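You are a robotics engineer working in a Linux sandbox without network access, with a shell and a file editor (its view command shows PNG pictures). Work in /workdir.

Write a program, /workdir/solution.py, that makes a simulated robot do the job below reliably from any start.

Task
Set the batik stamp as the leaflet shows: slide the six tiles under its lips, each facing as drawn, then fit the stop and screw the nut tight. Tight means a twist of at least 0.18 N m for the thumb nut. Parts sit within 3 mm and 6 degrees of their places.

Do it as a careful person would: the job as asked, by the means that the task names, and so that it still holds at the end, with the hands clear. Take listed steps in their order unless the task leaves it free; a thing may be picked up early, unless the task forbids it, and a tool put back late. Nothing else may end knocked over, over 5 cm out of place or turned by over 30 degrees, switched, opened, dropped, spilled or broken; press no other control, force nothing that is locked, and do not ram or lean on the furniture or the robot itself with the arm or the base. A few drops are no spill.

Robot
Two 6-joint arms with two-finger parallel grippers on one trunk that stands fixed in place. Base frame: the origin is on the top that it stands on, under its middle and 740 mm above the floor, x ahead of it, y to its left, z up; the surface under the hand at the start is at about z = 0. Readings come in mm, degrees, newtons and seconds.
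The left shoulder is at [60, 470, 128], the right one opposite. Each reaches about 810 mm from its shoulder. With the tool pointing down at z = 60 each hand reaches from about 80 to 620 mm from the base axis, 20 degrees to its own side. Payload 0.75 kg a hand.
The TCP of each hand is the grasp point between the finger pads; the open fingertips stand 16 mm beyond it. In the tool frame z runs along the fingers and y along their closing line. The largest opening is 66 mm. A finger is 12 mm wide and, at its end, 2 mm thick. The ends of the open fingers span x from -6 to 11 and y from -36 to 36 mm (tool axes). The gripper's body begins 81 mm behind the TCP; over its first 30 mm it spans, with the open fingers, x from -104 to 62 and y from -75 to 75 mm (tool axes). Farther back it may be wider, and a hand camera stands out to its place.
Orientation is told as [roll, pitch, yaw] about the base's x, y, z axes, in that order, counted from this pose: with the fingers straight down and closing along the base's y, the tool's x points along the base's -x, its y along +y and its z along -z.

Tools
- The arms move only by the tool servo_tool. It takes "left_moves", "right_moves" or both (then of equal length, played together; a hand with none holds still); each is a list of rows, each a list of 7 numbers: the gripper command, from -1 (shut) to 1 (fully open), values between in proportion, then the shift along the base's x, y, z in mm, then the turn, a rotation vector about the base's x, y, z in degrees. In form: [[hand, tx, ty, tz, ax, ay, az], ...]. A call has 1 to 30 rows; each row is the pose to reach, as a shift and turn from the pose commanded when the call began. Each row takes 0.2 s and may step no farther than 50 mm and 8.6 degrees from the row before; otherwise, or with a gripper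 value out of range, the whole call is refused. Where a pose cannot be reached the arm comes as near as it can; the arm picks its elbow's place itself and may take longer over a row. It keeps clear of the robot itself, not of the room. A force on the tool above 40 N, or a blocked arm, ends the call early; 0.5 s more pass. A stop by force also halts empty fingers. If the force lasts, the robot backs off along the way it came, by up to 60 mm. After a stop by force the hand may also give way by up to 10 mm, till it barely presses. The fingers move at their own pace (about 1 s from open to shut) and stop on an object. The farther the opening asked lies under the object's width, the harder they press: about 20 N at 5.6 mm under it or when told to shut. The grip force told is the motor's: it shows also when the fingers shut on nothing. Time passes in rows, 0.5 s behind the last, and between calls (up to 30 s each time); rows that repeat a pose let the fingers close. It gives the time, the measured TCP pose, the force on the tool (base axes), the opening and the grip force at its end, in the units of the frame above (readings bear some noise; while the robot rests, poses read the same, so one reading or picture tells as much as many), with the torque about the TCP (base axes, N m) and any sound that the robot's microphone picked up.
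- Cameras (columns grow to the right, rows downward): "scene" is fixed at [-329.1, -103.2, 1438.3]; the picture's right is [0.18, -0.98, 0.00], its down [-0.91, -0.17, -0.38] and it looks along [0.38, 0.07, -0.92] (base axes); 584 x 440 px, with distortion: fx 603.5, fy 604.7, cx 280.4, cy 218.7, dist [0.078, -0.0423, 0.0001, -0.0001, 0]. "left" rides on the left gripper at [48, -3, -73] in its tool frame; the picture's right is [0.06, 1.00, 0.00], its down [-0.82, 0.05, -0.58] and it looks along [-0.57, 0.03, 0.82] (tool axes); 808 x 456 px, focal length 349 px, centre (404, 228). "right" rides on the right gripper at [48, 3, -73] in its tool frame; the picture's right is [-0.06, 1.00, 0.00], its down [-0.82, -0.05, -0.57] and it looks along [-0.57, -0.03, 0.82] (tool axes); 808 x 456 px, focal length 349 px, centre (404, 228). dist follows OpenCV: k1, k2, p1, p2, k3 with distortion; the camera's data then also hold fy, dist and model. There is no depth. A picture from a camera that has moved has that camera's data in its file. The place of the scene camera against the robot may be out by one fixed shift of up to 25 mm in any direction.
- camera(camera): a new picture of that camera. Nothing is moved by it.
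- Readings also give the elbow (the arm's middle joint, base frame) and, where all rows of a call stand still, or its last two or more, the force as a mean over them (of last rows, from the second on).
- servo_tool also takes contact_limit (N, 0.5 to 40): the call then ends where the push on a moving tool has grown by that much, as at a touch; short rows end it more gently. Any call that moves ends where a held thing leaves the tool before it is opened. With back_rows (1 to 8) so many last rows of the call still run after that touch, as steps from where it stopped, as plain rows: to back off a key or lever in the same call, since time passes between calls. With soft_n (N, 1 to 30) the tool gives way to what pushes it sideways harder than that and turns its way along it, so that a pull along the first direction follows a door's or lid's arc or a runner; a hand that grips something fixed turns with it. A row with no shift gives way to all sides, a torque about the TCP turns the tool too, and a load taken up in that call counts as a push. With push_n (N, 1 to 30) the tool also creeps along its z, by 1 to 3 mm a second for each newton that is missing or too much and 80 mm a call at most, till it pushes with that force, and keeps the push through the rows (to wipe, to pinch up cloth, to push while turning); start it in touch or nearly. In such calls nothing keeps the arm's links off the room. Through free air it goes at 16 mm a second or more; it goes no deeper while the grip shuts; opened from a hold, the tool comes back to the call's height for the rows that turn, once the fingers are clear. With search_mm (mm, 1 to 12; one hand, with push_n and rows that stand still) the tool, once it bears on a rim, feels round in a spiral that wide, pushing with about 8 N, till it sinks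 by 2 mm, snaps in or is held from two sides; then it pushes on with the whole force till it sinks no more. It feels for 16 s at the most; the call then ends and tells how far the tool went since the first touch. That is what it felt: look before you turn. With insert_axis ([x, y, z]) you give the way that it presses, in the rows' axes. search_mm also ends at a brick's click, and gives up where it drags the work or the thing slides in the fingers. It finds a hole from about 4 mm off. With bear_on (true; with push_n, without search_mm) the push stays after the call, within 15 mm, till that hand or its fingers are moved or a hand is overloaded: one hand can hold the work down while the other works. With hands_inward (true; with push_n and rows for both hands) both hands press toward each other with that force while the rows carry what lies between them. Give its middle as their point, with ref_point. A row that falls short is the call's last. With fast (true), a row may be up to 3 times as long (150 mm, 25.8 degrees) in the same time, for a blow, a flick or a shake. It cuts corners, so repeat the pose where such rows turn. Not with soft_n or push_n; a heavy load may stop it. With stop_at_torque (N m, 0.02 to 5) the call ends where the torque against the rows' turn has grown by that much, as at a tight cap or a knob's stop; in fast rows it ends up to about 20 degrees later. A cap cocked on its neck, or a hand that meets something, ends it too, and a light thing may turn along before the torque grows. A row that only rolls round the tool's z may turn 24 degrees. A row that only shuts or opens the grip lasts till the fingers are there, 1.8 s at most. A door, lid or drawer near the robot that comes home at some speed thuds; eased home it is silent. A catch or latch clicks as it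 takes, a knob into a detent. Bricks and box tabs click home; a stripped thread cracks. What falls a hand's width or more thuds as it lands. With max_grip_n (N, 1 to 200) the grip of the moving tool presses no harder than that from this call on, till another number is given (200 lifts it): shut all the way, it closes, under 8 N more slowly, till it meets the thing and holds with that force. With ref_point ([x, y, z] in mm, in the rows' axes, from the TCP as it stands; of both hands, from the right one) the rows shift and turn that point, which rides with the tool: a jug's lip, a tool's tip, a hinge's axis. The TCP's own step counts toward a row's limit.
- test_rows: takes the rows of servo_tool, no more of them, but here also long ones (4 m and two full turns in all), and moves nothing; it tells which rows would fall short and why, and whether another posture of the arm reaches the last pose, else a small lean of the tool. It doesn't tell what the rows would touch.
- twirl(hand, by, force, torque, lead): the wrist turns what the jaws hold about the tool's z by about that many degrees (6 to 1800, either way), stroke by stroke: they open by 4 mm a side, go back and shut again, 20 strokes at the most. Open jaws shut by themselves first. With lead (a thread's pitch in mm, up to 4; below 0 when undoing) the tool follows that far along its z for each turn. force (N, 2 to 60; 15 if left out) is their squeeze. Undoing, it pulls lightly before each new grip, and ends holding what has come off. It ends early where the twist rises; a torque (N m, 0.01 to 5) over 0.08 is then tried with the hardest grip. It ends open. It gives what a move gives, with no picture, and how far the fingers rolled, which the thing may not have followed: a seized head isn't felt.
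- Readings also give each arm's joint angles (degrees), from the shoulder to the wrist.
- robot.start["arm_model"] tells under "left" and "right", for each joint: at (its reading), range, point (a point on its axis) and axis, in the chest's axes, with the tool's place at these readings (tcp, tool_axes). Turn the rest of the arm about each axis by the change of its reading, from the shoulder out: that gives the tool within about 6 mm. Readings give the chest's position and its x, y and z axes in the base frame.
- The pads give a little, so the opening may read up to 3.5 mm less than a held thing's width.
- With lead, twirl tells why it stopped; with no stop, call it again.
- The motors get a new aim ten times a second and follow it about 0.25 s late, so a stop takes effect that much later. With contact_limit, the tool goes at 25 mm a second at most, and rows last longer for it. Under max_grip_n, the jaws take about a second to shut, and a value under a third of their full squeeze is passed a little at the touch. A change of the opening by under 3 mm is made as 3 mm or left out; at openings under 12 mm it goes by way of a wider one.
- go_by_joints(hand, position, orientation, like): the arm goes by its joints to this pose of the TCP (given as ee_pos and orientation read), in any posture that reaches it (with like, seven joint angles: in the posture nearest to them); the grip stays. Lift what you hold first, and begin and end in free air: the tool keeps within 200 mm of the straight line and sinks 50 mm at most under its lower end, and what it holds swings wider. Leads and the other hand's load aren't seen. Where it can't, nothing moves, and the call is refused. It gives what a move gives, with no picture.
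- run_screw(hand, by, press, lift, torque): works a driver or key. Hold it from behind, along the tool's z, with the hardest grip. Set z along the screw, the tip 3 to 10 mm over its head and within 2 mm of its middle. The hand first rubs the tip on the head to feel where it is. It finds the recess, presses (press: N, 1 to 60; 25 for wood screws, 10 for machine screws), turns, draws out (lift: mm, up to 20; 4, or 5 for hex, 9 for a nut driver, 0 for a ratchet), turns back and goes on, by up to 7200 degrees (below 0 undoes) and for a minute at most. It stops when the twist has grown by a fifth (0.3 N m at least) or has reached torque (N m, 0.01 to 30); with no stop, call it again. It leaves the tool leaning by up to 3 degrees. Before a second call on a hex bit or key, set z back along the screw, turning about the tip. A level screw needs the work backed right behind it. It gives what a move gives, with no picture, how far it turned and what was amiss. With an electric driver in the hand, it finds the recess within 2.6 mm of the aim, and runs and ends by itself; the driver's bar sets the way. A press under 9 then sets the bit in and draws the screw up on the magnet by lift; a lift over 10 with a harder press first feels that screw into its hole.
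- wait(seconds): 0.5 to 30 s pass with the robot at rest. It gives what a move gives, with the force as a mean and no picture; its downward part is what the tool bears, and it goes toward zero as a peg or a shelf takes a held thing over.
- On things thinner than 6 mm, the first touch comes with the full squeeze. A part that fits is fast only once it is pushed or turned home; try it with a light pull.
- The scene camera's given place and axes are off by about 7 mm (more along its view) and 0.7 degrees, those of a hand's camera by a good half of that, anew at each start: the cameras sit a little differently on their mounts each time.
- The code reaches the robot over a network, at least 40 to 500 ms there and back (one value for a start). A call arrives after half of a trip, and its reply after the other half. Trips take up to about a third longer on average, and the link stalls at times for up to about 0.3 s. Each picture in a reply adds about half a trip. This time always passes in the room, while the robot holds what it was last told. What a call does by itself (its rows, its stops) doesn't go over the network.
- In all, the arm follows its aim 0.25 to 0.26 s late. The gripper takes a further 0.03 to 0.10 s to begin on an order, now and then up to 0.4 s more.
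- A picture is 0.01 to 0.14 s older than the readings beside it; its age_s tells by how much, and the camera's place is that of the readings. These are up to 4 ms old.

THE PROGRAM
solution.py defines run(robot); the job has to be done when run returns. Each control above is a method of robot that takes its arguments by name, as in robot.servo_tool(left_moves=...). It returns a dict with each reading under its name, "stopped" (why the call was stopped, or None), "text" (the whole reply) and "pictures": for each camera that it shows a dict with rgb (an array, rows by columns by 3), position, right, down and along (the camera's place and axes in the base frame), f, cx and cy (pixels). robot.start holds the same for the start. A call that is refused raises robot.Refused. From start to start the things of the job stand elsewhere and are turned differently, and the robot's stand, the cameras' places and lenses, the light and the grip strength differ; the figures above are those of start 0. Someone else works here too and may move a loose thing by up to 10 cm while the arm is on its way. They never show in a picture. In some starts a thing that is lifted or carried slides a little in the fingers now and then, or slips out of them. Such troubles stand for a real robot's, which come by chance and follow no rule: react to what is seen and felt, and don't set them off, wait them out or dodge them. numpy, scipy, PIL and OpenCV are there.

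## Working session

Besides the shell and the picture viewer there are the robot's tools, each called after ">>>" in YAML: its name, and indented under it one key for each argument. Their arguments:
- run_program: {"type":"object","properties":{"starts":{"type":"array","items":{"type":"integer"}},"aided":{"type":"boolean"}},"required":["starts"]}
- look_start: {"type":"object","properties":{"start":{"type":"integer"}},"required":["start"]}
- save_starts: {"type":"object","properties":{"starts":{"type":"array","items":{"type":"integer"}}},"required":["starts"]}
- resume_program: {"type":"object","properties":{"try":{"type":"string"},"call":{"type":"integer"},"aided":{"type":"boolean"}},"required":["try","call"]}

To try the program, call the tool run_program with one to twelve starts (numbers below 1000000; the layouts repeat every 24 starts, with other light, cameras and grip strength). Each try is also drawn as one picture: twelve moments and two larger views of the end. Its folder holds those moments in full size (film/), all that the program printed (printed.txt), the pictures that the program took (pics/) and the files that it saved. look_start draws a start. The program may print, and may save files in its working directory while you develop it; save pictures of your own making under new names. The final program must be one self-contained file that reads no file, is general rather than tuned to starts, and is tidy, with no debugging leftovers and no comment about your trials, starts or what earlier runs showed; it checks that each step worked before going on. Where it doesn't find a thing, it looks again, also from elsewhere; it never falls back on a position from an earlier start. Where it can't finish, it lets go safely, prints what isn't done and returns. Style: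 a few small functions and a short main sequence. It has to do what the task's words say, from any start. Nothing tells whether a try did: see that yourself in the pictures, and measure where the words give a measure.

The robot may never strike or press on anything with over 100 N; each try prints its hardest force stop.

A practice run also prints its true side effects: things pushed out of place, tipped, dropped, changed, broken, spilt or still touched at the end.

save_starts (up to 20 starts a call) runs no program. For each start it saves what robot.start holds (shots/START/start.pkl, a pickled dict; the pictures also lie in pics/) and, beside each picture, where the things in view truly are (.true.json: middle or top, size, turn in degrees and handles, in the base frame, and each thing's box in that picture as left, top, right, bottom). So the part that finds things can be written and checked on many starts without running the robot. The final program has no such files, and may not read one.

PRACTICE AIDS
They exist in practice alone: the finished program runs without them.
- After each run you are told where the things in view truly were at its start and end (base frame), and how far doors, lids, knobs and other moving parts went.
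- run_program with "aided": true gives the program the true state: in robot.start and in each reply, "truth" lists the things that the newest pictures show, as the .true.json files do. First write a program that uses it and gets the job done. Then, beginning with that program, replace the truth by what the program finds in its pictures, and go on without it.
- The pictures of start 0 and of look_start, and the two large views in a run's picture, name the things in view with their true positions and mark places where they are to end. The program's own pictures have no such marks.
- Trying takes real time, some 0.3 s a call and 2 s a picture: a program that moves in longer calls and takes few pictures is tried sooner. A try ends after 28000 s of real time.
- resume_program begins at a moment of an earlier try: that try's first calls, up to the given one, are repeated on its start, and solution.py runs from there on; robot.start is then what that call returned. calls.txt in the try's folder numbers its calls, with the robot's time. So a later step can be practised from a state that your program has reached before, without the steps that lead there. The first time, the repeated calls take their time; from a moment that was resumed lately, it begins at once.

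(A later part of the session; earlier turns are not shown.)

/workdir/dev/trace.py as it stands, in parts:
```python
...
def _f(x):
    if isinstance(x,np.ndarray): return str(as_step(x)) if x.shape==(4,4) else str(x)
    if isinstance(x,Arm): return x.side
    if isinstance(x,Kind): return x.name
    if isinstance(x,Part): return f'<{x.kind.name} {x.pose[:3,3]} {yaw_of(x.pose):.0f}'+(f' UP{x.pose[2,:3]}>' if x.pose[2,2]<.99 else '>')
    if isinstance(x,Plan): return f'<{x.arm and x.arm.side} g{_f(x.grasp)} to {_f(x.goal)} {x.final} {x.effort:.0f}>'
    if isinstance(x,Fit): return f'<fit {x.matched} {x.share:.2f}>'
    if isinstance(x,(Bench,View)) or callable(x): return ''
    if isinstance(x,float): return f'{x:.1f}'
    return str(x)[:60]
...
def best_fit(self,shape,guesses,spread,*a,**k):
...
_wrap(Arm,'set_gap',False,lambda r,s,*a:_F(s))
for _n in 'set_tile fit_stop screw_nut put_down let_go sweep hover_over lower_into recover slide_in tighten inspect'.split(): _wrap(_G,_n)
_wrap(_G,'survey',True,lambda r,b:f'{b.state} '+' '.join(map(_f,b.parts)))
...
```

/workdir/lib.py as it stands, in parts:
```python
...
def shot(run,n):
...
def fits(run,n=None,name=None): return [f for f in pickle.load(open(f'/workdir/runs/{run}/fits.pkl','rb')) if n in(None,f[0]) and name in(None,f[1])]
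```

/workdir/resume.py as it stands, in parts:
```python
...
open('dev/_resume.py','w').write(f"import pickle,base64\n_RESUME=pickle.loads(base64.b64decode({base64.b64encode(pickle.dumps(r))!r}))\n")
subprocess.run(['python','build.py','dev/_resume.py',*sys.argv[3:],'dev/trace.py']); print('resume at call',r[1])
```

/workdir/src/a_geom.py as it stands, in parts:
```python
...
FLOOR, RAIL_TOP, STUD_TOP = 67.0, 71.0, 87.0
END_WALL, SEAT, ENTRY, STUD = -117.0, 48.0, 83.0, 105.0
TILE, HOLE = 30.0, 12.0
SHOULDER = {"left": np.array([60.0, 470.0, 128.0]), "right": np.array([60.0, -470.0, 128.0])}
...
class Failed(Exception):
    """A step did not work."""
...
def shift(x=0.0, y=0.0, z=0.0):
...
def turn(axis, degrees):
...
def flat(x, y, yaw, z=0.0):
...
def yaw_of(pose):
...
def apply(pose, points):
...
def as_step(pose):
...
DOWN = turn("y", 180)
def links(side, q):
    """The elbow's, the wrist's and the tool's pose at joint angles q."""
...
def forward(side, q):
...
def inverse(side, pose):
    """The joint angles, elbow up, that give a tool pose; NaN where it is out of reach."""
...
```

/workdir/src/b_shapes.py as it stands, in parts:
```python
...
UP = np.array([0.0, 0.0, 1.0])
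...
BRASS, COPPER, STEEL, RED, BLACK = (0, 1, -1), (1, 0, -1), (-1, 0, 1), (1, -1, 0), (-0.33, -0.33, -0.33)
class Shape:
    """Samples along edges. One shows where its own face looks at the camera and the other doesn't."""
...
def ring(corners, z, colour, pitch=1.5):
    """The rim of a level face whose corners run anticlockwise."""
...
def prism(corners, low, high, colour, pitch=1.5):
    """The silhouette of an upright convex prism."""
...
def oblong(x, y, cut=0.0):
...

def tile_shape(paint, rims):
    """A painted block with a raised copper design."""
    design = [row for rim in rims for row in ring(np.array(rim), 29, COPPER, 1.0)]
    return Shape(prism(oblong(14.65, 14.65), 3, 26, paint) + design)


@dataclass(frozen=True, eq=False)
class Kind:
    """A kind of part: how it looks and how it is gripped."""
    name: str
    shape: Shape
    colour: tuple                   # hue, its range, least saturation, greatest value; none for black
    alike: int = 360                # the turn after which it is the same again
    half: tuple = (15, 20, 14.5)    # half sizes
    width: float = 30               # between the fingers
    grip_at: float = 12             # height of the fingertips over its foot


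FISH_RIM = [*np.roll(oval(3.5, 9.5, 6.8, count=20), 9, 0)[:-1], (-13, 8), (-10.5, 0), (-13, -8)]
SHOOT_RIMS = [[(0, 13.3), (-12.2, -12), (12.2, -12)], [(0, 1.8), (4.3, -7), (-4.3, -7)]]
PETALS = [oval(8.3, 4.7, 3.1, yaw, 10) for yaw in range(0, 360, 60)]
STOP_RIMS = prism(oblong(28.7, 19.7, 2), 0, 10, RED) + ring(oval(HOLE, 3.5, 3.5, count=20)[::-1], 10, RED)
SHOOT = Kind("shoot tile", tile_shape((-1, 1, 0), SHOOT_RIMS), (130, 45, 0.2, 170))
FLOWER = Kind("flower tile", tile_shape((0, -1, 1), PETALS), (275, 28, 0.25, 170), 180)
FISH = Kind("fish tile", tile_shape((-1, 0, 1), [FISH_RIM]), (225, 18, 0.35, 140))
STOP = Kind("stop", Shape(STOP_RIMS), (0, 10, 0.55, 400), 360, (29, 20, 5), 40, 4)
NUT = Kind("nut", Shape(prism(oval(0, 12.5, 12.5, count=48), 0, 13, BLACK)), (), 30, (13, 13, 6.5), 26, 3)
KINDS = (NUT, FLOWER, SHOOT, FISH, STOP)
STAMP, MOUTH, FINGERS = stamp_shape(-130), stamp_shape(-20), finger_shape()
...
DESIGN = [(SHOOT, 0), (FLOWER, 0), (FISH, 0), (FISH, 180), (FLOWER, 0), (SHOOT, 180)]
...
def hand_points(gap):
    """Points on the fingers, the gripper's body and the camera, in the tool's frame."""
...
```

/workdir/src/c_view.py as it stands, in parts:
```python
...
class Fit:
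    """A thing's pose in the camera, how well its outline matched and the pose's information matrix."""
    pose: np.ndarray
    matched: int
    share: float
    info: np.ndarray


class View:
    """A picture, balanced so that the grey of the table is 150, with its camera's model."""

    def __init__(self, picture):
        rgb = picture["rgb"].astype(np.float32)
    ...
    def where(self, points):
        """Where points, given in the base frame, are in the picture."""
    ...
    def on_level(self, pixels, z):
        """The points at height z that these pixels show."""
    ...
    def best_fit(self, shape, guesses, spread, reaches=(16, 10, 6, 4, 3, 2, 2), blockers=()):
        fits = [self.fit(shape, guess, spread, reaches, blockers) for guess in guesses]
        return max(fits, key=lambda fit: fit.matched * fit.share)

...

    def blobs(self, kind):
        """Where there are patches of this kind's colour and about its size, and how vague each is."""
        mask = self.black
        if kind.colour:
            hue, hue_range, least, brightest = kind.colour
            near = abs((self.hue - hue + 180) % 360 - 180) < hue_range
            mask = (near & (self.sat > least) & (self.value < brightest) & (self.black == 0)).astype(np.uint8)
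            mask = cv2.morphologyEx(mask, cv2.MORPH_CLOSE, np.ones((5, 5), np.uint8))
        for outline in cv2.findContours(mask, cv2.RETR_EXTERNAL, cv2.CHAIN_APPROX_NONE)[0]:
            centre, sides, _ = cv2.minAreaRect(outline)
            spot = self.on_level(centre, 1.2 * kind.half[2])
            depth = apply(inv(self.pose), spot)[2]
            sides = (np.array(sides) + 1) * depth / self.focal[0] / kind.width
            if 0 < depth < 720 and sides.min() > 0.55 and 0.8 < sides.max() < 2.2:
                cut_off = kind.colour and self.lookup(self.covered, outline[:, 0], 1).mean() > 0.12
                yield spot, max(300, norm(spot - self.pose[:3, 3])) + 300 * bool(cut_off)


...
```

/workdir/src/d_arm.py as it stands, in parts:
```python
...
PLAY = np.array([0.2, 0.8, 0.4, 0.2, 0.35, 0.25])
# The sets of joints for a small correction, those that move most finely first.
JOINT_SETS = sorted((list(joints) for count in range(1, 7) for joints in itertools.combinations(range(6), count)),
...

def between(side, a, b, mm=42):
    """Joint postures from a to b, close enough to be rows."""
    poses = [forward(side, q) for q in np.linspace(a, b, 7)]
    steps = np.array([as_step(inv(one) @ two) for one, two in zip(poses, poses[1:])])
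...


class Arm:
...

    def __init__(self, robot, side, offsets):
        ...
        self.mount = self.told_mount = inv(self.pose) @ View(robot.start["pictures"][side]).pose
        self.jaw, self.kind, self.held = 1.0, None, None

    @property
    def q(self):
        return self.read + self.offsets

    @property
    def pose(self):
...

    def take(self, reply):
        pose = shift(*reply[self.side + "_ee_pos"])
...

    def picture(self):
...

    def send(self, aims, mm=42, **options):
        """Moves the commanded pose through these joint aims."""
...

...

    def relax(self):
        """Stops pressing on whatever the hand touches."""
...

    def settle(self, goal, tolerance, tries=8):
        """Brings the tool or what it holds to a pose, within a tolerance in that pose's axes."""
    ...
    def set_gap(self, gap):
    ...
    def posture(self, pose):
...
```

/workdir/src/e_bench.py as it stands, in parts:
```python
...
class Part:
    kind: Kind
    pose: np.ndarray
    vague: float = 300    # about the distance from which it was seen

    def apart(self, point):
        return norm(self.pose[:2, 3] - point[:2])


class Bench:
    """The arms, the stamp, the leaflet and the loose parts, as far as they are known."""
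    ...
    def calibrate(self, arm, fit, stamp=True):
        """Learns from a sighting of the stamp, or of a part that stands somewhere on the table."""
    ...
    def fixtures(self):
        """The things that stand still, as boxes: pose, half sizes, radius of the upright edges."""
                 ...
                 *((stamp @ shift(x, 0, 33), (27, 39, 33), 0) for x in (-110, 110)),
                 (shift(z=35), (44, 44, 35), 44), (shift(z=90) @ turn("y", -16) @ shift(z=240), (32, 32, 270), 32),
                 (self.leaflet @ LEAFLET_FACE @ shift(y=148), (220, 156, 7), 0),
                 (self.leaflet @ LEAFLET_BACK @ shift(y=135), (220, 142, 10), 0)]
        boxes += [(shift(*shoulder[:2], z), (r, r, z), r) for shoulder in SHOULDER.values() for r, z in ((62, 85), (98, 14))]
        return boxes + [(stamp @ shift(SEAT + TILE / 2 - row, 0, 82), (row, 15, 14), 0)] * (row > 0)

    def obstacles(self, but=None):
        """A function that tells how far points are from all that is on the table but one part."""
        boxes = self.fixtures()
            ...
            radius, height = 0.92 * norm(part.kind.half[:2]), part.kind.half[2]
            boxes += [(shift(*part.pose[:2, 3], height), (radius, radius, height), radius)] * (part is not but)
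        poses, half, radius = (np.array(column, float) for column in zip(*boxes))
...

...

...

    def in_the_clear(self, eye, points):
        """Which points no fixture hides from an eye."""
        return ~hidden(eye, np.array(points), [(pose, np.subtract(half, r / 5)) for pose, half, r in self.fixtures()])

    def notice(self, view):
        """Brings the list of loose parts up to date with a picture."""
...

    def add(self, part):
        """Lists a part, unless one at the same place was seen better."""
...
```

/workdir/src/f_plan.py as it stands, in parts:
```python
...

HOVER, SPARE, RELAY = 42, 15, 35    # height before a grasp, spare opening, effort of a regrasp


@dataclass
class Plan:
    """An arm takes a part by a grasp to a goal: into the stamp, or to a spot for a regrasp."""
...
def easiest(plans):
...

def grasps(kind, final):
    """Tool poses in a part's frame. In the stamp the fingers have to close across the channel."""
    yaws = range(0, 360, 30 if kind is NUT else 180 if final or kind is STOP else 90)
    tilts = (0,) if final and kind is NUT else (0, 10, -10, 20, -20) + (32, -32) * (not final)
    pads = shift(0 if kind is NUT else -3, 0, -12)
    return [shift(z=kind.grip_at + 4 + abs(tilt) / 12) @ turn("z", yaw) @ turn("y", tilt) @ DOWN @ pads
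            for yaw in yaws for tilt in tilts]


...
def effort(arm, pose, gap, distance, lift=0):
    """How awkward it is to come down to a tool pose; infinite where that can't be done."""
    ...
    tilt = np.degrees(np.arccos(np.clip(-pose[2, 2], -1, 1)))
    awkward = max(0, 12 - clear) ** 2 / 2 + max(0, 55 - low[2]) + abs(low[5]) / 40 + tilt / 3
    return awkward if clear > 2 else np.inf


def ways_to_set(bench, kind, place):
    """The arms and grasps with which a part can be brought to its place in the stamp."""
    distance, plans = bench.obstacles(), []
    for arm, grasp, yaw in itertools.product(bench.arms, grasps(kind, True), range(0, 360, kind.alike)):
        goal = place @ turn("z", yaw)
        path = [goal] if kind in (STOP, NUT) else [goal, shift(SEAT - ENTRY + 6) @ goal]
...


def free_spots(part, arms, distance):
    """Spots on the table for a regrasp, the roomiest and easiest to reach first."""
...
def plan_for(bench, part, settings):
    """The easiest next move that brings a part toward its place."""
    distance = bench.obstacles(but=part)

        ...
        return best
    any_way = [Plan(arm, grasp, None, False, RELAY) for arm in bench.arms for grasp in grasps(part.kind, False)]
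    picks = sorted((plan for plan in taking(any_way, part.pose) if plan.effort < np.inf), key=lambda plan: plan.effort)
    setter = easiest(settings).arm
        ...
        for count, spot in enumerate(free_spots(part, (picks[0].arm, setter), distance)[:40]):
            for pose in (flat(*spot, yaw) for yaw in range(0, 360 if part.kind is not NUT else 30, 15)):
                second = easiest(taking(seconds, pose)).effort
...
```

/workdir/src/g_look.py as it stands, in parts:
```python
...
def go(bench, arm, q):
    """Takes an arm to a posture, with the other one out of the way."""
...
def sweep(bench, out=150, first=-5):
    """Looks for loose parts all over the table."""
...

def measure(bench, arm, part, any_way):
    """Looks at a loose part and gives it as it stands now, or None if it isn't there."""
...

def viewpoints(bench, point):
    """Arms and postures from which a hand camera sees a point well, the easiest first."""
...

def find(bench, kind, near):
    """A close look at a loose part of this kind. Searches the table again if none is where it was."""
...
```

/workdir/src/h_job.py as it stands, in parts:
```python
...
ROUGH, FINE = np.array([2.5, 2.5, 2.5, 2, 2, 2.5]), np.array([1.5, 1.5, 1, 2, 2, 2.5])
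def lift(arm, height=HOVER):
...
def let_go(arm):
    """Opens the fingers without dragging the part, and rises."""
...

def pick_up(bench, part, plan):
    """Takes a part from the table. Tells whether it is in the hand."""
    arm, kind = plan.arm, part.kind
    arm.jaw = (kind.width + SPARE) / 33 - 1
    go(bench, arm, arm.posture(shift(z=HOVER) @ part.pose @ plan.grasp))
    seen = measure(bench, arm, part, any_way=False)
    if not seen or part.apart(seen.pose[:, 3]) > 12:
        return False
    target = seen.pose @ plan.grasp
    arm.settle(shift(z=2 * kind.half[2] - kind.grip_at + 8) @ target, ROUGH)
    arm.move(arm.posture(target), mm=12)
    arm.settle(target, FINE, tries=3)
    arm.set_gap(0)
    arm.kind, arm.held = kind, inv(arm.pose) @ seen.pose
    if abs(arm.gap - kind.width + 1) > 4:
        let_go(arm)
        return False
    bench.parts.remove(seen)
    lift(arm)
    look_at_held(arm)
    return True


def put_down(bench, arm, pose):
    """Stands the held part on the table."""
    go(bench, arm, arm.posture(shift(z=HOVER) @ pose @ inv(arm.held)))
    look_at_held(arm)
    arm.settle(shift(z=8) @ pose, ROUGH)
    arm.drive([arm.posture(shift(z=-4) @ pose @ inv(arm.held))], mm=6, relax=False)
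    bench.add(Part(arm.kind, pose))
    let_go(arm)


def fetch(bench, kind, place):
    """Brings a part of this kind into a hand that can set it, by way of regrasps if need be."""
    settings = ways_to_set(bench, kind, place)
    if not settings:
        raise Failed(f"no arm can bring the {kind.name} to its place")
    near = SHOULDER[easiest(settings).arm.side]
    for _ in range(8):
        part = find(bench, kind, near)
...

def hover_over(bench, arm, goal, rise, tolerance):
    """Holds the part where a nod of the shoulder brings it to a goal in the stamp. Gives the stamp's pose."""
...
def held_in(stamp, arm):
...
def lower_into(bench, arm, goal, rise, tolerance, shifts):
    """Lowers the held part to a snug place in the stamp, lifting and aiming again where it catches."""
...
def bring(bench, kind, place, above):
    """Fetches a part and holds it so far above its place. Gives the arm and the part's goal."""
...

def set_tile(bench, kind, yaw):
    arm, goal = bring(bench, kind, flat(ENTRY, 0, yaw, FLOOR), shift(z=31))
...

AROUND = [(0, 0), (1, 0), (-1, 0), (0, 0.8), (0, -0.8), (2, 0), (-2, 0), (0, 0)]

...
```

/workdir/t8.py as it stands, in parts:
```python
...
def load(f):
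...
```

```bash
cd /workdir && cat > t9.py <<'E'
from lib import *
import re,collections
P=[p for r in ('53','49') for p in pickle.load(open(f'runs/013_start{r}/probe.pkl','rb'))]
C=collections.defaultdict(list)
for s,q,t,d in P:
    m=re.search(r'\(row (\d+): ([^;]*);',t)
    if m: C[m[2]].append((s,int(m[1]),q,t))
for k,v in C.items():
    print(k,len(v),collections.Counter(r for s,r,q,t in v).most_common(6))
    for s,r,q,t in v[:6]: print('   ',s,r,q[r-1].round(),q[6].round(),re.search('short by[^;]*',t)[0])
am=pickle.load(open('shots/0/start.pkl','rb'))['arm_model']['right']
print([(j['at'],j['range']) for j in am['joints']] if 'joints' in am else am)
E
OMP_NUM_THREADS=1 python t9.py | cut -c1-700
```

```text
joint 6 at its end (1 is at the shoulder) 139 [(7, 81), (6, 50), (11, 3), (13, 2), (5, 1), (8, 1)]
    left 7 [-104.00  -17.00   87.00    0.00  110.00  113.00] [-104.00  -17.00   87.00    0.00  110.00  113.00] short by 12.0 mm and 69.0 degrees
    right 6 [  93.00  -20.00   89.00   -0.00  111.00 -120.00] [ 104.00  -17.00   87.00   -0.00  110.00 -141.00] short by 10.0 mm and 62.0 degrees
    left 6 [-78.00 -20.00  89.00   0.00 110.00 137.00] [-86.00 -17.00  87.00  -0.00 110.00 160.00] short by 6.0 mm and 46.0 degrees
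    left 7 [-84.00 -17.00  87.00  -0.00 110.00 127.00] [-84.00 -17.00  87.00  -0.00 110.00 127.00] short by 7.0 mm and 56.0 degrees
    right 13 [124.00 -17.00 133.00 -10.00  65.00 -79.00] [124.00 -17.00  87.00  -0.00 110.00 -76.00] short by 11.0 mm and 100.0 degrees
    left 7 [-96.00 -17.00  87.00   0.00 110.00 132.00] [-96.00 -17.00  87.00   0.00 110.00 132.00] short by 9.0 mm and 51.0 degrees
the arm would meet the robot's body 197 [(14, 67), (13, 23), (19, 15), (20, 13), (17, 13), (18, 13)]
    right 21 [ 42.00 -11.00 155.00 -43.00  50.00 131.00] [ 42.00 -17.00  87.00  -0.00 110.00 131.00] short by 9.0 mm and 0.0 degrees
    left 13 [-104.00    7.00  104.00    0.00   69.00  -25.00] [-104.00  -17.00   87.00    0.00  110.00  -25.00] short by 17.0 mm and 0.0 degrees
    right 11 [97.00 17.00 69.00 -0.00 94.00 37.00] [ 97.00 -17.00  87.00   0.00 110.00  37.00] short by 18.0 mm and 0.0 degrees
    left 14 [ -97.00   40.00   62.00   18.00   87.00 -119.00] [ -97.00  -17.00   87.00   -0.00  110.00 -121.00] short by 34.0 mm and 2.0 degrees
    left 14 [-78.00 -24.00 153.00  25.00  75.00  38.00] [-78.00 -17.00  87.00   0.00 110.00  32.00] short by 33.0 mm and 4.0 degrees
    right 13 [ 97.00  24.00  73.00 -17.00  83.00  89.00] [ 97.00 -17.00  87.00   0.00 110.00  91.00] short by 14.0 mm and 1.0 degrees
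{'at': [0.03, -19.11, 0.0, 90.88, -0.16, 108.91, -0.17], 'range': [[-175.0, 175.0], [-104.0, 70.0], [0.0, 0.0], [2.0, 178.0], [-175.0, 175.0], [-105.0, 126.0], [-175.0, 175.0]], 'point': [[60.0, -470.0, -48.0], [60.0, -470.0, 0.0], [60.0, -470.0, 0.0], [18.1, -470.0, 303.0], [208.0, -469.9, 365.6], [303.0, -469.9, 396.8], [301.8, -470.2, 292.1]], 'axis': [[0.0, 0.0, 1.0], [-0.0005, 1.0, 0.0], [0.0, 0.0, 0.0], [-0.0005, 1.0, 0.0], [0.9498, 0.0005, 0.3128], [0.0004, 1.0, -0.0027], [-0.012, -0.0027, -0.9999]], 'slides': [False, False, False, False, False, False, False], 'tcp': [300.7, -470.4, 197.1], 'tool_axes': [[-0.9999, -0.0017, 0.0112], [-0.0017, 1.0, -0.0027], [-0.0112, -0.0027, -0.9999]]
```

```bash
cd /workdir && cat > t9.py <<'E'
from lib import *
import re,collections
P=[p for r in ('53','49') for p in pickle.load(open(f'runs/013_start{r}/probe.pkl','rb'))]
S=[]
for i,(s,q,t,d) in enumerate(P):
    m=re.search(r'\(row (\d+): ([^;]*); short by ([\d.]+)',t)
    if m and 'body' not in m[2]: continue
    n=int(m[1]) if m else 22
    for k in range(8,min(n,21)+1): S.append((s,q[k-1],k==n,float(m[3]) if k==n else 0,i%2))
H=hand_points(46)
def rec(s,q):
    e,w,T=links(s,q); h=apply(T,H)
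    return h,np.linspace(e[:3,3],w[:3,3],8)
pickle.dump(S,open('body.pkl','wb'))
# mast: distance from the axis
def mastd(p): return np.hypot(p[:,0]+0.287*np.maximum(p[:,2]-90,0),p[:,1])
for name,sel,f in (('mast',0,lambda s,h:mastd(h)),('base',1,lambda s,h:np.hypot(np.hypot(*(h[:,:2]-SHOULDER[s][:2]).T),np.maximum(h[:,2]-130,0)))):
    R=[]
    for s,q,bad,by,odd in S:
        if odd!=sel: continue
        h,fa=rec(s,q); d=f(s,h); i=d.argmin(); R.append((d[i],bad,by,*H[i],h[i,2],q[2],q[4]))
    R=np.array(R); print(name,len(R))
    for lo in range(10,130,10):
        m=(R[:,0]>=lo)&(R[:,0]<lo+10); print(lo,int(m.sum()),int(R[m,1].sum()),end=' | ')
    print(); B=R[R[:,1]>0]; print(B[np.argsort(-B[:,0])][:14].round().astype(int))
E
OMP_NUM_THREADS=1 python t9.py
```

```text
mast 5103
10 131 28 | 20 227 9 | 30 322 8 | 40 263 4 | 50 291 3 | 60 367 0 | 70 425 0 | 80 397 0 | 90 382 0 | 100 369 0 | 110 355 0 | 120 320 0 | 
[[  56    1   34  -30   75  -81  123  119   48]
 [  54    1    9  -30   75  -81  117  114   57]
 [  54    1   51   30  -30 -190  207   57   59]
 [  50    1    6   62  -12  -65  122  104   47]
 [  49    1    4   24  -44  -30   84   89   82]
 [  48    1    7 -115   25  -95  188  101   67]
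 [  44    1    4   24  -44  -30   94   80   59]
 [  36    1    5  -88  -25  -95  183  113   51]
 [  36    1    6   62   12  -95   92   73   47]
 [  34    1   39    9   25   16   53   38  115]
 [  34    1    9  -25  -48  -55   99  102   60]
 [  34    1    5  -30   75  -81  136  114   35]
 [  33    1    7   62  -12  -65  126  115   41]
 [  32    1    6  -30   75  -81  138  111   53]]
base 5827
10 0 0 | 20 0 0 | 30 8 3 | 40 41 6 | 50 56 12 | 60 96 15 | 70 180 24 | 80 230 11 | 90 297 14 | 100 289 3 | 110 349 0 | 120 359 1 | 
[[ 121    1    6   20   41  -20   90  140   78]
 [ 109    1    4  -30   75  -81  160  143   78]
 [ 101    1    9   30  -75 -105   93  155   50]
 [ 100    1    7  -30   75  -81  124  147   67]
 [  99    1    3    0   75  -81  125  151   52]
 [  99    1    5   62  -12  -95   88  163   30]
 [  98    1    4   62   12  -95   96  162   29]
 [  98    1   24  -30  -75  -81  147  146   75]
 [  98    1    4   30  -75  -81  103  153   51]
 [  97    1   26   -2  -25   16   49  145   78]
 [  97    1   31   -2   25   16   49  145   78]
 [  96    1   22    9  -25   16   61  143   81]
 [  95    1    5  -30   75 -105  136  152   48]
 [  95    1    7   62   12  -95  127  156   50]]
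```

```bash
cd /workdir && cat > t9.py <<'E'
from lib import *
S=pickle.load(open('body.pkl','rb')); H=hand_points(46)
for name,sel in (('mast',0),('base',1)):
    D=[(s,q,bad,by) for s,q,bad,by,odd in S if odd==sel]
    pts=np.array([apply(forward(s,q),H)-((*SHOULDER[s][:2],0) if sel else 0) for s,q,_,_ in D]); bad=np.array([d[2] for d in D]); r=np.hypot(pts[...,0],pts[...,1]); z=pts[...,2]
    print(name,len(D),bad.sum())
    for h in (60,100,130,160,190,220):
        d=np.where(z<h,r,999).min(1); b=np.sort(d[bad])[::-1]
        print(' h',h,'worst bad',b[:8].round().astype(int),' ok rows within 50,60,70,80,90,100:',[int((d[~bad]<R).sum()) for R in (50,60,70,80,90,100)])
    if sel:
        # in the turret's frame: nearest point for bad rows
        for k in np.flatnonzero(bad):
            s,q,_,by=D[k]; p=apply(turn('z',-q[0]),pts[k]); dd=np.hypot(r[k],np.maximum(z[k]-130,0)); i=dd.argmin()
            if dd[i]>88: print(s[0],int(by),p[i].round().astype(int),H[i].round().astype(int),q.round().astype(int), 'fore->upper',(apply(inv(links(s,q)[0]@turn('y',-q[2])),apply(forward(s,q),H))[:,0].min()).round())
E
OMP_NUM_THREADS=1 python t9.py
```

```text
mast 5103 108
 h 60 worst bad [ 999  999  999  999  999  999  999  999]  ok rows within 50,60,70,80,90,100: [9, 67, 130, 194, 305, 413]
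 h 100 worst bad [ 999  999  999  999  999  999  999  999]  ok rows within 50,60,70,80,90,100: [130, 251, 353, 529, 713, 898]
 h 130 worst bad [ 999  999  999  999  999  999  999  999]  ok rows within 50,60,70,80,90,100: [362, 538, 732, 971, 1200, 1406]
 h 160 worst bad [ 999  999  999  999  999  999  999  999]  ok rows within 50,60,70,80,90,100: [637, 882, 1169, 1434, 1657, 1888]
 h 190 worst bad [ 999  999  999  999  999  999  999  999]  ok rows within 50,60,70,80,90,100: [876, 1132, 1456, 1759, 2059, 2275]
 h 220 worst bad [ 999  999  999  999  999  999  999  999]  ok rows within 50,60,70,80,90,100: [1072, 1349, 1710, 2053, 2344, 2594]
base 5827 89
 h 60 worst bad [ 999  999  999  999  999  999  999  999]  ok rows within 50,60,70,80,90,100: [0, 0, 0, 0, 0, 0]
 h 100 worst bad [ 126  125  123  121  119  118  118  117]  ok rows within 50,60,70,80,90,100: [0, 2, 2, 6, 31, 84]
 h 130 worst bad [ 121  117  114  106  106  105  105  104]  ok rows within 50,60,70,80,90,100: [14, 23, 41, 86, 183, 340]
 h 160 worst bad [ 121  114  101  101  100   99   99   98]  ok rows within 50,60,70,80,90,100: [47, 83, 152, 272, 456, 695]
 h 190 worst bad [ 121  104  101  100   99   98   98   97]  ok rows within 50,60,70,80,90,100: [113, 210, 332, 510, 712, 1003]
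 h 220 worst bad [ 121  104  101  100   99   98   97   96]  ok rows within 50,60,70,80,90,100: [211, 342, 478, 671, 888, 1187]
r 9 [100 -14  93] [  30  -75 -105] [ 42 -11 155 -43  50 131] fore->upper 25.0
l 24 [  96    9  147] [-30 -75 -81] [-26 -13 146 -19  75 153] fore->upper 23.0
l 4 [ 98  -8 103] [ 30 -75 -81] [-10 -20 153 -26  51 111] fore->upper 23.0
r 5 [ 99   3  88] [ 62 -12 -95] [ 59 -28 163 -23  30  55] fore->upper 0.0
r 44 [ 87  21  53] [  9 -25  16] [ 32 -14 146  11  78  16] fore->upper 7.0
r 7 [ 100   11  124] [-30  75 -81] [  41   -8  147   24   67 -149] fore->upper 37.0
r 6 [121  -9  90] [ 20  41 -20] [ 53  -8 140 -13  78 -18] fore->upper 47.0
r 8 [ 90  -2 137] [  0  75 -81] [ 40 -27 151   0  56 -92] fore->upper 23.0
r 26 [ 97 -11  49] [ -2 -25  16] [121 -13 145  -9  78 167] fore->upper 16.0
r 5 [ 95  -3 136] [ -30   75 -105] [ 44 -22 152 -13  48 -94] fore->upper 23.0
r 31 [ 96  12  49] [-2 25 16] [  26  -13  145   10   78 -166] fore->upper 16.0
l 3 [  99    6  125] [  0  75 -81] [-29 -23 151   0  52 -85] fore->upper 28.0
r 5 [ 75 -25 168] [-30 -75 -81] [ 57 -27 148 -19  70 126] fore->upper 15.0
r 4 [ 98   6  96] [ 62  12 -95] [119 -30 162  11  29 -24] fore->upper 3.0
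r 8 [  92    7  109] [ 30  75 -81] [ 91 -21 153   0  48 -63] fore->upper 19.0
l 4 [104  -3 160] [-30  75 -81] [-140  -14  143   20   78 -150] fore->upper 36.0
l 6 [ 70 -63 121] [-115  -25  -95] [-33 -21 154   0  47 135] fore->upper 2.0
r 7 [ 94 -17 127] [ 62  12 -95] [ 94 -26 156   0  50 -27] fore->upper 11.0
r 22 [ 95  13  61] [  9 -25  16] [  3 -13 143   9  81  14] fore->upper 17.0
r 10 [ 90 -26 142] [-30 -75 -81] [129 -14 148 -27  69 142] fore->upper 29.0
```

```bash
cd /workdir
python - <<'E'
def sub(f,*pairs):
    s=open(f).read()
    for a,b in zip(pairs[::2],pairs[1::2]):
        assert a in s,(f,a); s=s.replace(a,b)
    open(f,'w').write(s)
def tail(f,start,new,end=None):
    s=open(f).read(); a=s.index(start); b=s.index(end,a) if end else len(s); open(f,'w').write(s[:a]+new+s[b:])
tail('src/b_shapes.py','def tile_shape','''def tile_shape(paint, rims):
    """A painted block on a brass foot, with a raised copper design."""
    design = [row for rim in rims for row in ring(np.array(rim), 29, COPPER, 1.0)]
    return Shape(prism(oblong(15, 20, 2), 0, 3, BRASS, 2.5) + prism(oblong(14.65, 14.65), 3, 26, paint) + design)


@dataclass(frozen=True, eq=False)
class Kind:
    """A kind of part: how it looks, how it is gripped and how it can lie."""
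    name: str
    shape: Shape
    colour: tuple                   # hue, its range, least saturation, greatest value; none for black
    alike: int = 360                # the turn after which it is the same again
    half: tuple = (15, 20, 14.5)    # half sizes
    width: float = 30               # between the fingers
    grip_at: tuple = (0, 12)        # x and z of the fingertips
    falls: tuple = ((90, 0, 15), (90, 180, 15), (103, 90, 17), (103, 270, 17), (180, 90, 14.5))

    def fallen(self):
        """Its poses when it has fallen over toward x, each from a lean, a spin and its middle's height."""
        return [shift(z=z) @ turn("y", lean) @ flat(0, 0, spin, -self.half[2]) for lean, spin, z in self.falls]


''','FISH_RIM')
sub('src/b_shapes.py','360, (29, 20, 5), 40, 4)','360, (29, 20, 5), 40, (HOLE, 4), ())',
 '(), 30, (13, 13, 6.5), 26, 3)','(), 30, (13, 13, 6.5), 26, (0, 3), ((90, 0, 12.5),))')
sub('src/c_view.py','''    def blobs(self, kind):
        """Where there are patches of this kind's colour and about its size, and how vague each is."""''','''    def blobs(self, kind, level=0.0):
        """Where at this level there are patches of a kind's colour and size, and how vague each is."""''',
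 'spot = self.on_level(centre, 1.2 * kind.half[2])','spot = self.on_level(centre, level + 1.2 * kind.half[2])',
 '''    info: np.ndarray

''','''    info: np.ndarray

    @property
    def score(self):
        return self.matched * self.share

''','key=lambda fit: fit.matched * fit.share','key=lambda fit: fit.score')
tail('src/d_arm.py','    def send(self','''    def send(self, aims, mm=STRIDE):
        """Moves the commanded pose through these joint aims."""
        rows = [row for a, b in zip([self.aim, *aims], aims) for row in between(self.side, a, b, mm)]
        for first in range(0, len(rows), 22):
            start, moves = forward(self.side, self.aim), []
            for aim in rows[first:first + 22]:
                pose = forward(self.side, aim)
                moves.append([self.jaw, *(pose - start)[:3, 3].tolist(), *as_step(pose @ inv(start))[3:].tolist()])
            self.take(self.robot.servo_tool(**{self.side + "_moves": moves}))
            self.aim = aim
            if self.reply["stopped"] or abs(aim - self.sag - self.read).max() > 5:
                self.aim = self.read + self.sag * (not self.reply["stopped"])
                raise Failed(f"the {self.side} arm did not get there ({self.reply['stopped'] or 'it fell short'})")

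    def drive(self, stops, mm=STRIDE, relax=True):
        """Goes through joint postures, leading each joint the way it is to move. Gives the last ways."""
        stops, aims = [self.read] + [q - self.offsets for q in stops], []
        for a, b in zip(stops, stops[1:]):
            way = np.sign(b - a) * (abs(b - a) > 0.02)
            aims += [q + self.sag + way * self.play for q in (a, b)]
        self.send(aims + [aims[-1]] * 2 + [stops[-1] + self.sag] * relax, mm)
        return way

    def move(self, *stops, mm=STRIDE):
        """Drives through free air and learns from how far each joint fell short."""
        small = abs(stops[-1] - [self.q, *stops][-2]) < 2
        way = self.drive(stops, mm)
        short = (stops[-1] - self.q) * np.where(small, 0.8, 1)
        lead = self.sag + way * self.play + short
        self.play = np.clip(self.play + small * way * short / 2, 0.3 * PLAY, 2 * PLAY)
        self.sag = np.clip(lead - way * self.play, -2, 2)
        self.aim = self.aim + self.sag - (lead - way * self.play)

''','    def relax')
sub('src/d_arm.py','def between(side, a, b, mm=42):','def between(side, a, b, mm):','''# The sets of joints''','''STRIDE = 32    # mm in a row
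# The sets of joints''','''        self.jaw, self.kind, self.held = 1.0, None, None
''','''        self.jaw, self.kind, self.held, self.tried = 1.0, None, None, []
''','''    def take(self, reply):''','''    @property
    def holding(self):
        return bool(self.kind) and abs(self.gap - self.kind.width + 1) < 4

    def take(self, reply):''')
sub('src/e_bench.py','''    pose: np.ndarray
    vague: float = 300    # about the distance from which it was seen
''','''    pose: np.ndarray
    vague: float = 300          # about the distance from which it was seen
    fallen: np.ndarray = None   # how it lies within that pose, if it has fallen over
''','''(shift(z=35), (44, 44, 35), 44), (shift(z=90) @ turn("y", -16) @ shift(z=240), (32, 32, 270), 32),''',
'''(shift(z=65), (48, 48, 65), 48), (shift(z=90) @ turn("y", -16) @ shift(z=240), (38, 38, 270), 38),''',
'''        boxes += [(shift(*shoulder[:2], z), (r, r, z), r) for shoulder in SHOULDER.values() for r, z in ((62, 85), (98, 14))]
''','''        boxes += [(shift(*shoulder[:2], 85), (100, 100, 85), 100) for shoulder in SHOULDER.values()]
''','''    def obstacles(self, but=None):
        """A function that tells how far points are from all that is on the table but one part."""''','''    def obstacles(self, but=()):
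        """A function that tells how far points are from all that is on the table but some parts."""''',
'''            boxes += [(shift(*part.pose[:2, 3], height), (radius, radius, height), radius)] * (part is not but)''',
'''            middle = apply(part.pose, (0, 0, height))
            boxes += [(shift(*middle), (radius, radius, height), radius)] * (part not in but)''',
'''[(pose, np.subtract(half, r / 5)) for pose, half, r in self.fixtures()]''','''[(pose, np.subtract(half, (r / 2, r / 2, 0))) for pose, half, r in self.fixtures()]''',
'''    def notice(self, view):''','''    def blockers(self, view):
        """The row of tiles in the stamp, as a box in a camera's frame."""
        return [(inv(view.pose) @ pose, np.add(half, 1.5)) for pose, half, _ in self.fixtures()[-1:] if self.tiles_set]

    def notice(self, view):''')
sub('src/f_plan.py','''def grasps(kind, final):
    """Tool poses in a part's frame. In the stamp the fingers have to close across the channel."""
    yaws = range(0, 360, 30 if kind is NUT else 180 if final or kind is STOP else 90)
    tilts = (0,) if final and kind is NUT else (0, 10, -10, 20, -20) + (32, -32) * (not final)
    pads = shift(0 if kind is NUT else -3, 0, -12)
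    return [shift(z=kind.grip_at + 4 + abs(tilt) / 12) @ turn("z", yaw) @ turn("y", tilt) @ DOWN @ pads
            for yaw in yaws for tilt in tilts]
''','''def grasps(kind, apart, tilts):
    """Tool poses in a part's frame, at turns so many degrees apart and leaning toward x by these tilts."""
    (x, z), pads = kind.grip_at, shift(0 if kind is NUT else -3, 0, -12)
    return [flat(x, 0, yaw, z + 4 + abs(tilt) / 12) @ turn("y", -tilt if yaw >= 180 else tilt) @ DOWN @ pads
            for yaw in range(0, 360, apart) for tilt in tilts]
''','''    awkward = max(0, 12 - clear) ** 2 / 2 + max(0, 55 - low[2]) + abs(low[5]) / 40 + tilt / 3
''','''    awkward = max(0, 12 - clear) ** 2 / 2 + max(0, 55 - low[2]) + abs(low[5]) / 40 + tilt / 3
    awkward += sum(40 * (abs(q - low).max() < 6) for q in arm.tried)
''','''    distance, plans = bench.obstacles(), []
    for arm, grasp, yaw in itertools.product(bench.arms, grasps(kind, True), range(0, 360, kind.alike)):
''','''    distance, plans = bench.obstacles(but=bench.parts), []
    across = grasps(kind, 30, (0,)) if kind is NUT else grasps(kind, 180, TILTS[:5])
    for arm, grasp, yaw in itertools.product(bench.arms, across, range(0, 360, kind.alike)):
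''','''def free_spots(part, arms, distance):''','''def ways_to_put(bench, part, arm, grasp, lean):
    """The plans by which an arm with this grasp can put a part on the table, leaning so."""
    distance = bench.obstacles(but=[part])
    goals = [flat(*spot, yaw) @ lean for spot in free_spots(part, [arm], distance)[:24:2] for yaw in range(0, 360, 30)]
    return [Plan(arm, grasp, goal, False, effort(arm, goal @ grasp, part.kind.width + SPARE, distance) + count / 30)
            for count, goal in enumerate(goals)]


def ways_to_right(bench, part):
    """The arms and grasps with which a fallen part can be tipped most of the way back."""
    tipped = shift(-part.kind.half[2]) @ turn("y", -70) @ shift(part.kind.half[2])
    return [easiest(ways_to_put(bench, part, arm, grasp, tipped))
            for arm in bench.arms for grasp in grasps(part.kind, 180, (25, 35, 45))]


def free_spots(part, arms, distance):''','bench.obstacles(but=part)','bench.obstacles(but=[part])',
'''    any_way = [Plan(arm, grasp, None, False, RELAY) for arm in bench.arms for grasp in grasps(part.kind, False)]
''','''    apart = 180 if part.kind is STOP or part.fallen is not None else 30 if part.kind is NUT else 90
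    any_way = [Plan(arm, grasp, None, False, RELAY) for arm in bench.arms for grasp in grasps(part.kind, apart, TILTS)]
''','range(0, 360 if part.kind is not NUT else 30, 15)','range(0, 360 if apart > 30 else 30, 15)',
'''# height before a grasp, spare opening, effort of a regrasp
''','''# height before a grasp, spare opening, effort of a regrasp
TILTS = (0, 10, -10, 20, -20, 32, -32)
''','''    distance = bench.obstacles(but=[part])

    def taking''','''    distance = bench.obstacles(but=[part])
    settings = [plan for plan in settings if plan.effort < np.inf]

    def taking''')
tail('src/g_look.py','def measure','''def fit_part(view, part, places, blockers):
    """The best fit of a part at one of these poses, and how it has fallen over, if it has."""
    def fitted(fallen, spread):
        guesses = [inv(view.pose) @ place @ (np.eye(4) if fallen is None else fallen) for place in places]
        return view.best_fit(part.kind.shape, guesses, spread, blockers=blockers), fallen

    best = fitted(part.fallen, (10, 10, 6, 0.5, 0.5, 20) if part.fallen is None else (10, 10, 10, 5, 5, 5))
    if best[0].share > 0.68:
        return best
    others = [None, *part.kind.fallen()] if len(places) > 5 else [part.fallen]
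    return max([best] + [fitted(fallen, (15, 15, 15, 15, 15, 15)) for fallen in others], key=lambda pair: pair[0].score)


def measure(bench, arm, part, any_way):
    """Looks at a loose part and gives it as it lies now, or None if it isn't there."""
    view, kind, level = arm.picture(), part.kind, part.pose[2, 3]
    places = [part.pose @ shift(x, y) for x, y in ((0, 0), (4, 4), (4, -4), (-4, 4), (-4, -4))]
    if any_way:
        spots = sorted((spot for spot, _ in view.blobs(kind, level)), key=part.apart)[:1]
        spots = [spot for spot in spots if part.apart(spot) < 70] or [part.pose[:, 3]]
        places = [flat(*spot[:2], yaw, level) for spot in spots for yaw in range(0, 360, 30)]
    fit, fallen = fit_part(view, part, places, bench.blockers(view))
    found = fit.share > 0.5 and fit.matched > 25
    pose = fit.pose if fallen is None else fit.pose @ inv(fallen)
    if found and fallen is None and abs((view.pose @ pose)[2, 3]) < 12 and (view.pose @ pose)[2, 2] > 0.998:
        bench.calibrate(arm, fit, stamp=False)
        view.pose = arm.pose @ arm.mount
    bench.parts = [other for other in bench.parts if other is not part]
    bench.notice(view)
    if not found:
        bench.parts = [other for other in bench.parts if other.kind is not kind or other.apart(part.pose[:, 3]) > 25]
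        return None
    pose = view.pose @ pose
    if pose[2, 2] > 0.998:
        pose = flat(*pose[:2, 3], yaw_of(pose), pose[2, 3])
    part = Part(kind, pose, fallen=fallen)
    bench.add(part)
    return part


''','def viewpoints')
tail('src/g_look.py','def find(bench','''def look_at(bench, part):
    """Takes a close look where a part is thought to be. Gives it as it lies, or None."""
    for arm, q in viewpoints(bench, part.pose[:3, 3])[:1]:
        arm.jaw = 1.0
        go(bench, arm, q)
        return measure(bench, arm, part, any_way=True)
    bench.parts = [other for other in bench.parts if other is not part]
    return None


def find(bench, kind, near):
    """A loose part of this kind, first one on the stamp. Searches the table again if there is none."""
    for search in (None, (150, -5), (320, 10), (240, -20)):
        if search:
            sweep(bench, *search)
        for _ in range(4):
            parts = [part for part in bench.parts if part.kind is kind]
            seen = parts and look_at(bench, min(parts, key=lambda p: p.apart(near) + p.vague / 2 - 20 * p.pose[2, 3]))
            if seen:
                return seen
    raise Failed(f"no {kind.name} was found")


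def look_at_held(arm):
    """A picture, from which the pose of the part in the fingers is measured again."""
    view, pads = arm.picture(), shift(3, 0, 10)
    slides = [shift(x, 0, z) for x, z in ((0, 0), (4, 0), (-4, 0), (0, 5))]
    slides += [pads @ turn("y", pivot) @ inv(pads) for pivot in (-24, -12, 12, 24) if arm.kind is not NUT]
    fit = view.best_fit(arm.kind.shape, [inv(arm.mount) @ slide @ arm.held for slide in slides], (3, 3, 3, 2, 4, 3))
    if fit.share < 0.4 or not arm.holding:
        raise Failed(f"the {arm.kind.name} is not in the fingers as it was")
    arm.held = arm.mount @ fit.pose
    return view


def stamp_in(bench, arm, view):
    """The stamp's pose as this arm sees it from close by, past the part that it holds."""
    half = arm.kind.half
    blockers = bench.blockers(view) + [(inv(arm.mount) @ arm.held @ shift(z=half[2]), np.add(half, 1.5))]
    guesses = [inv(view.pose) @ bench.stamp @ shift(x, y) for x, y in ((0, 0), (3, 3), (3, -3), (-3, 3), (-3, -3))]
    fit = view.best_fit(MOUTH, guesses, (4, 4, 2, 0.4, 0.4, 1), blockers=blockers)
    if fit.share < 0.5 or fit.matched < 20:
        raise Failed("the stamp was not seen from close by")
    bench.calibrate(arm, fit)
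    return arm.pose @ arm.mount @ fit.pose
''')
tail('src/h_job.py','def pick_up','''def pick_up(bench, part, plan):
    """Takes a loose part. Tells whether it is in the hand."""
    arm, kind = plan.arm, part.kind
    gap = kind.width + SPARE
    arm.jaw = gap / 33 - 1
    go(bench, arm, arm.posture(shift(z=HOVER) @ part.pose @ plan.grasp))
    seen = measure(bench, arm, part, any_way=False)
    if not seen or part.apart(seen.pose[:, 3]) > 15:
        return False
    target = seen.pose @ plan.grasp
    possible = effort(arm, target, gap, bench.obstacles(but=[seen])) < np.inf
    arm.tried.append(inverse(arm.side, target))
    if not possible or not arm.settle(shift(z=2 * kind.half[2] - kind.grip_at[1] + 8) @ target, ROUGH):
        return False
    arm.move(arm.posture(target), mm=12)
    arm.settle(target, FINE, tries=3)
    arm.set_gap(0)
    arm.kind, arm.held = kind, inv(arm.pose) @ seen.pose
    if not arm.holding:
        let_go(arm)
        return False
    bench.parts.remove(seen)
    arm.tried.pop()
    lift(arm)
    return True


def put_down(bench, arm, pose):
    """Puts the held part on the table."""
    go(bench, arm, arm.posture(shift(z=HOVER) @ pose @ inv(arm.held)))
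    arm.settle(shift(z=10) @ pose, ROUGH)
    arm.drive([arm.posture(shift(z=-4) @ pose @ inv(arm.held))], mm=6, relax=False)
    bench.add(Part(arm.kind, shift(*pose[:2, 3])))
    let_go(arm)


def fetch(bench, kind, place):
    """Brings a part of this kind into a hand that can set it, by way of regrasps if need be."""
    settings = ways_to_set(bench, kind, place)
    if not settings:
        raise Failed(f"no arm can bring the {kind.name} to its place")
    near = SHOULDER[easiest(settings).arm.side]
    for _ in range(10):
        part = find(bench, kind, near)
        plan = plan_for(bench, part, settings if part.fallen is None else ways_to_right(bench, part))
        if not plan.arm:
            raise Failed(f"the {kind.name} can't be grasped")
        if pick_up(bench, part, plan):
            if plan.final:
                return plan
            put_down(bench, plan.arm, plan.goal)
            near = plan.goal[:, 3]
    raise Failed(f"the {kind.name} could not be picked up")


''','def hover_over')
tail('src/h_job.py','def set_tile','''def slide_in(bench, arm, stamp):
    """Slides the seated tile under the lips. The last one pushes the whole row against the end wall."""
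    for extra in (0, 4, 10, 18):
        push(arm, stamp, SEAT - extra - 6 * (bench.tiles_set == len(DESIGN) - 1))
        stamp = stamp_in(bench, arm, look_at_held(arm))
        if held_in(stamp, arm)[0] < SEAT + 1.3:
            return
    push(arm, stamp, ENTRY)
    raise Failed(f"the {arm.kind.name} does not slide in")


def push(arm, stamp, x):
    """Moves the held tile along the channel to x, bearing lightly on the floor."""
    ways = (0, x - held_in(stamp, arm)[0])
    arm.drive([arm.posture(stamp @ shift(way, 0, -4) @ inv(stamp) @ arm.pose) for way in ways], mm=6, relax=False)


def set_tile(bench, kind, yaw):
    arm, goal = bring(bench, kind, flat(ENTRY, 0, yaw, FLOOR), shift(z=31))
    stamp = lower_into(bench, arm, goal, 9, (1.2, 0.3, 2, 1.2, 2, 0.8), AROUND[:5])
    slide_in(bench, arm, stamp)
    bench.tiles_set += 1
    let_go(arm)


''','AROUND = ')
tail('src/h_job.py','def run','''def recover(bench):
    """Frees the hands after a mishap, and looks where the part has got to."""
    for arm in bench.arms:
        arm.relax()
        if arm.kind:
            kind, last, holding = arm.kind, arm.pose @ arm.held, arm.holding
            if holding:
                lift(arm)
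                plan = easiest(ways_to_put(bench, Part(kind, last), arm, inv(arm.held), np.eye(4)))
                if plan.effort == np.inf:
                    raise Failed(f"there is no spot for the {kind.name}")
                put_down(bench, arm, plan.goal)
            else:
                arm.kind = arm.held = None
                lift(arm)
                look_for_dropped(bench, kind, last[:3, 3])


def look_for_dropped(bench, kind, point):
    """Looks under the point where a part left the hand: on and beside the stamp, if that is near."""
    x, y, _ = apply(inv(bench.stamp), point)
    places = [shift(*point[:2])]
    if abs(x) < 190 and abs(y) < 90:
        x = np.clip(x, -110, 110)
        places = [bench.stamp @ shift(x, *yz) for yz in ((0, FLOOR), (65, 0), (-65, 0))] + places
    for place in places:
        seen = look_at(bench, Part(kind, place))
        if seen:
            return
    sweep(bench)


def attempt(bench, step, *details):
    """Does a step of the job, trying again after a mishap."""
    for count in range(8):
        try:
            if count:
                recover(bench)
            return step(bench, *details)
        except Failed as why:
            print(f"{step.__name__}: {why}")
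    raise Failed(f"{step.__name__} did not work")


def run(robot):
    bench = Bench(robot)
    steps = [(survey,), *((set_tile, kind, yaw) for kind, yaw in DESIGN), (fit_stop,), (screw_nut,)]
    try:
        for step in steps:
            attempt(bench, *step)
    except Failed as why:
        print(why)
''')
s=open('dev/trace.py').read()
s=s.replace("""+(f' UP{x.pose[2,:3]}>' if x.pose[2,2]<.99 else '>')""","""+(f' lean{np.degrees(np.arccos(x.pose[2,2])):.0f}' if x.pose[2,2]<.999 else '')+('>' if x.fallen is None else f' FALLEN{np.degrees(np.arccos(x.fallen[2,2])):.0f}>')""").replace("tighten inspect","tighten look_for_dropped")
open('dev/trace.py','w').write(s)
E
cat sim.py; cat > t10.py <<'E'
from lib import *
# held fits with and without the foot
for run in ('011_start49','011_start53'):
    for n,name,pose,bl,cam in fits(run):
        k=[k for k in KINDS if k.name==name]
        if not k or pose[2,3]>115 or n%3: continue
        v=shot(run,n); sh=k[0].shape; nf=Shape([r for r in zip(sh.points,sh.along,sh.own,sh.other,sh.colour) if tuple(r[4])!=BRASS])
        a=v.fit(nf,pose,(3,3,3,2,4,3)); b=v.fit(sh,pose,(3,3,3,2,4,3))
        print(run,n,name,a.matched,f'{a.share:.2f}',b.matched,f'{b.share:.2f}',as_step(inv(a.pose)@b.pose))
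E
OMP_NUM_THREADS=1 python t10.py
```

```text
# offline planner test on the true layouts
from lib import *
import time,sys
L=pickle.load(open('layouts.pkl','rb')); K={k.name.split()[0]:k for k in KINDS}
def mk(n):
    class R: start=pickle.load(open(f'shots/{n}/start.pkl','rb'))
    b=Bench(R); b.state[12:]=[x for x in L[n] if x[0]=='stamp'][0][1:]; b.leaflet=flat(*[x for x in L[n] if x[0]=='leaflet'][0][1:])
    for k,*p in L[n]:
        if k in K: b.add(Part(K[k],flat(*p)))
    for a in b.arms: a.read=a.aloft(0)
    return b
def desc(p):
    g=p.grasp; return f"{p.arm.side[0]}{'' if p.final else '>(%d,%d)'%tuple(p.goal[:2,3])}"+(f't{np.degrees(np.arccos(-g[2,2])):.0f}' if g[2,2]>-.999 else '')+f':{p.effort:.0f}'
def test(n,rng=None,routes=False):
    b=mk(n); o=[]; t0=time.time()
    if rng is not None:
        for p in b.parts: p.pose=p.pose@turn('z',rng.uniform(0,360))
    for kind,place in [(k,flat(ENTRY,0,y,FLOOR)) for k,y in DESIGN]+[(STOP,shift(STUD-HOLE,0,FLOOR)),(NUT,shift(STUD,0,FLOOR+10))]:
        st=ways_to_set(b,kind,place); s=kind.name[:2]+' '
        if not st: o.append(s+'NOSET'); continue
        part=min([p for p in b.parts if p.kind is kind],key=lambda p:p.apart(SHOULDER[easiest(st).arm.side]))
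        for _ in range(4):
            p=plan_for(b,part,st)
            if p.effort==np.inf: s+='FAIL'; break
            s+=desc(p)+' '
            if routes:
                a=p.arm; a.jaw=(kind.width+SPARE)/33-1; a.gap=kind.width
                for tgt,hold in((shift(z=HOVER)@part.pose@p.grasp,0),(shift(z=HOVER if not p.final else 33)@(b.stamp if p.final else np.eye(4))@p.goal@p.grasp,1)):
                    if hold: b.parts.remove(part); a.kind,a.held,a.jaw=kind,inv(p.grasp),-1
                    r=route(b,a,a.posture(tgt)); d=b.obstacles()
                    c=min(room(a,q,a.gap,d) for u,w in zip([a.q,*r],r) for q in between(a.side,u,w,20)); z=max(forward(a.side,q)[2,3] for q in r)
                    s+=f'[{c:.0f},z{z:.0f}]'; a.read=r[-1]
                b.parts.append(part); a.kind=a.held=None
            if p.final: break
            part.pose=p.goal
        b.parts.remove(part); b.tiles_set+=kind not in(STOP,NUT); o.append(s)
    print(n,f'{time.time()-t0:.0f}s','| '.join(o),flush=True)
if __name__=='__main__':
    for n in (map(int,sys.argv[2:]) if sys.argv[2:] else range(24)): test(n,routes=sys.argv[1]=='r')
011_start49 57 shoot tile 132 0.77 142 0.66 [-0.14  0.03  0.03  0.10  0.33 -0.01]
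011_start49 78 shoot tile 147 0.74 153 0.63 [ 0.05  0.08 -0.15  0.23 -0.22  0.06]
011_start49 93 flower tile 171 0.77 187 0.71 [ 0.85 -0.04 -0.24 -0.05 -1.35  0.05]
011_start49 108 flower tile 194 0.91 201 0.79 [ 0.02  0.02 -0.02  0.05 -0.02  0.05]
011_start53 45 shoot tile 156 0.80 183 0.77 [ 0.05 -0.06  0.01 -0.13 -0.13 -0.03]
011_start53 48 shoot tile 144 0.77 169 0.74 [ 0.02 -0.05  0.02 -0.12 -0.06 -0.01]
011_start53 69 shoot tile 146 0.87 160 0.77 [ 0.01 -0.02  0.06 -0.03  0.03  0.04]
011_start53 72 shoot tile 159 0.88 164 0.73 [-0.02  0.03  0.02  0.06  0.06 -0.04]
011_start53 99 flower tile 185 0.95 196 0.82 [ 0.08  0.12 -0.03  0.26 -0.14  0.09]
```

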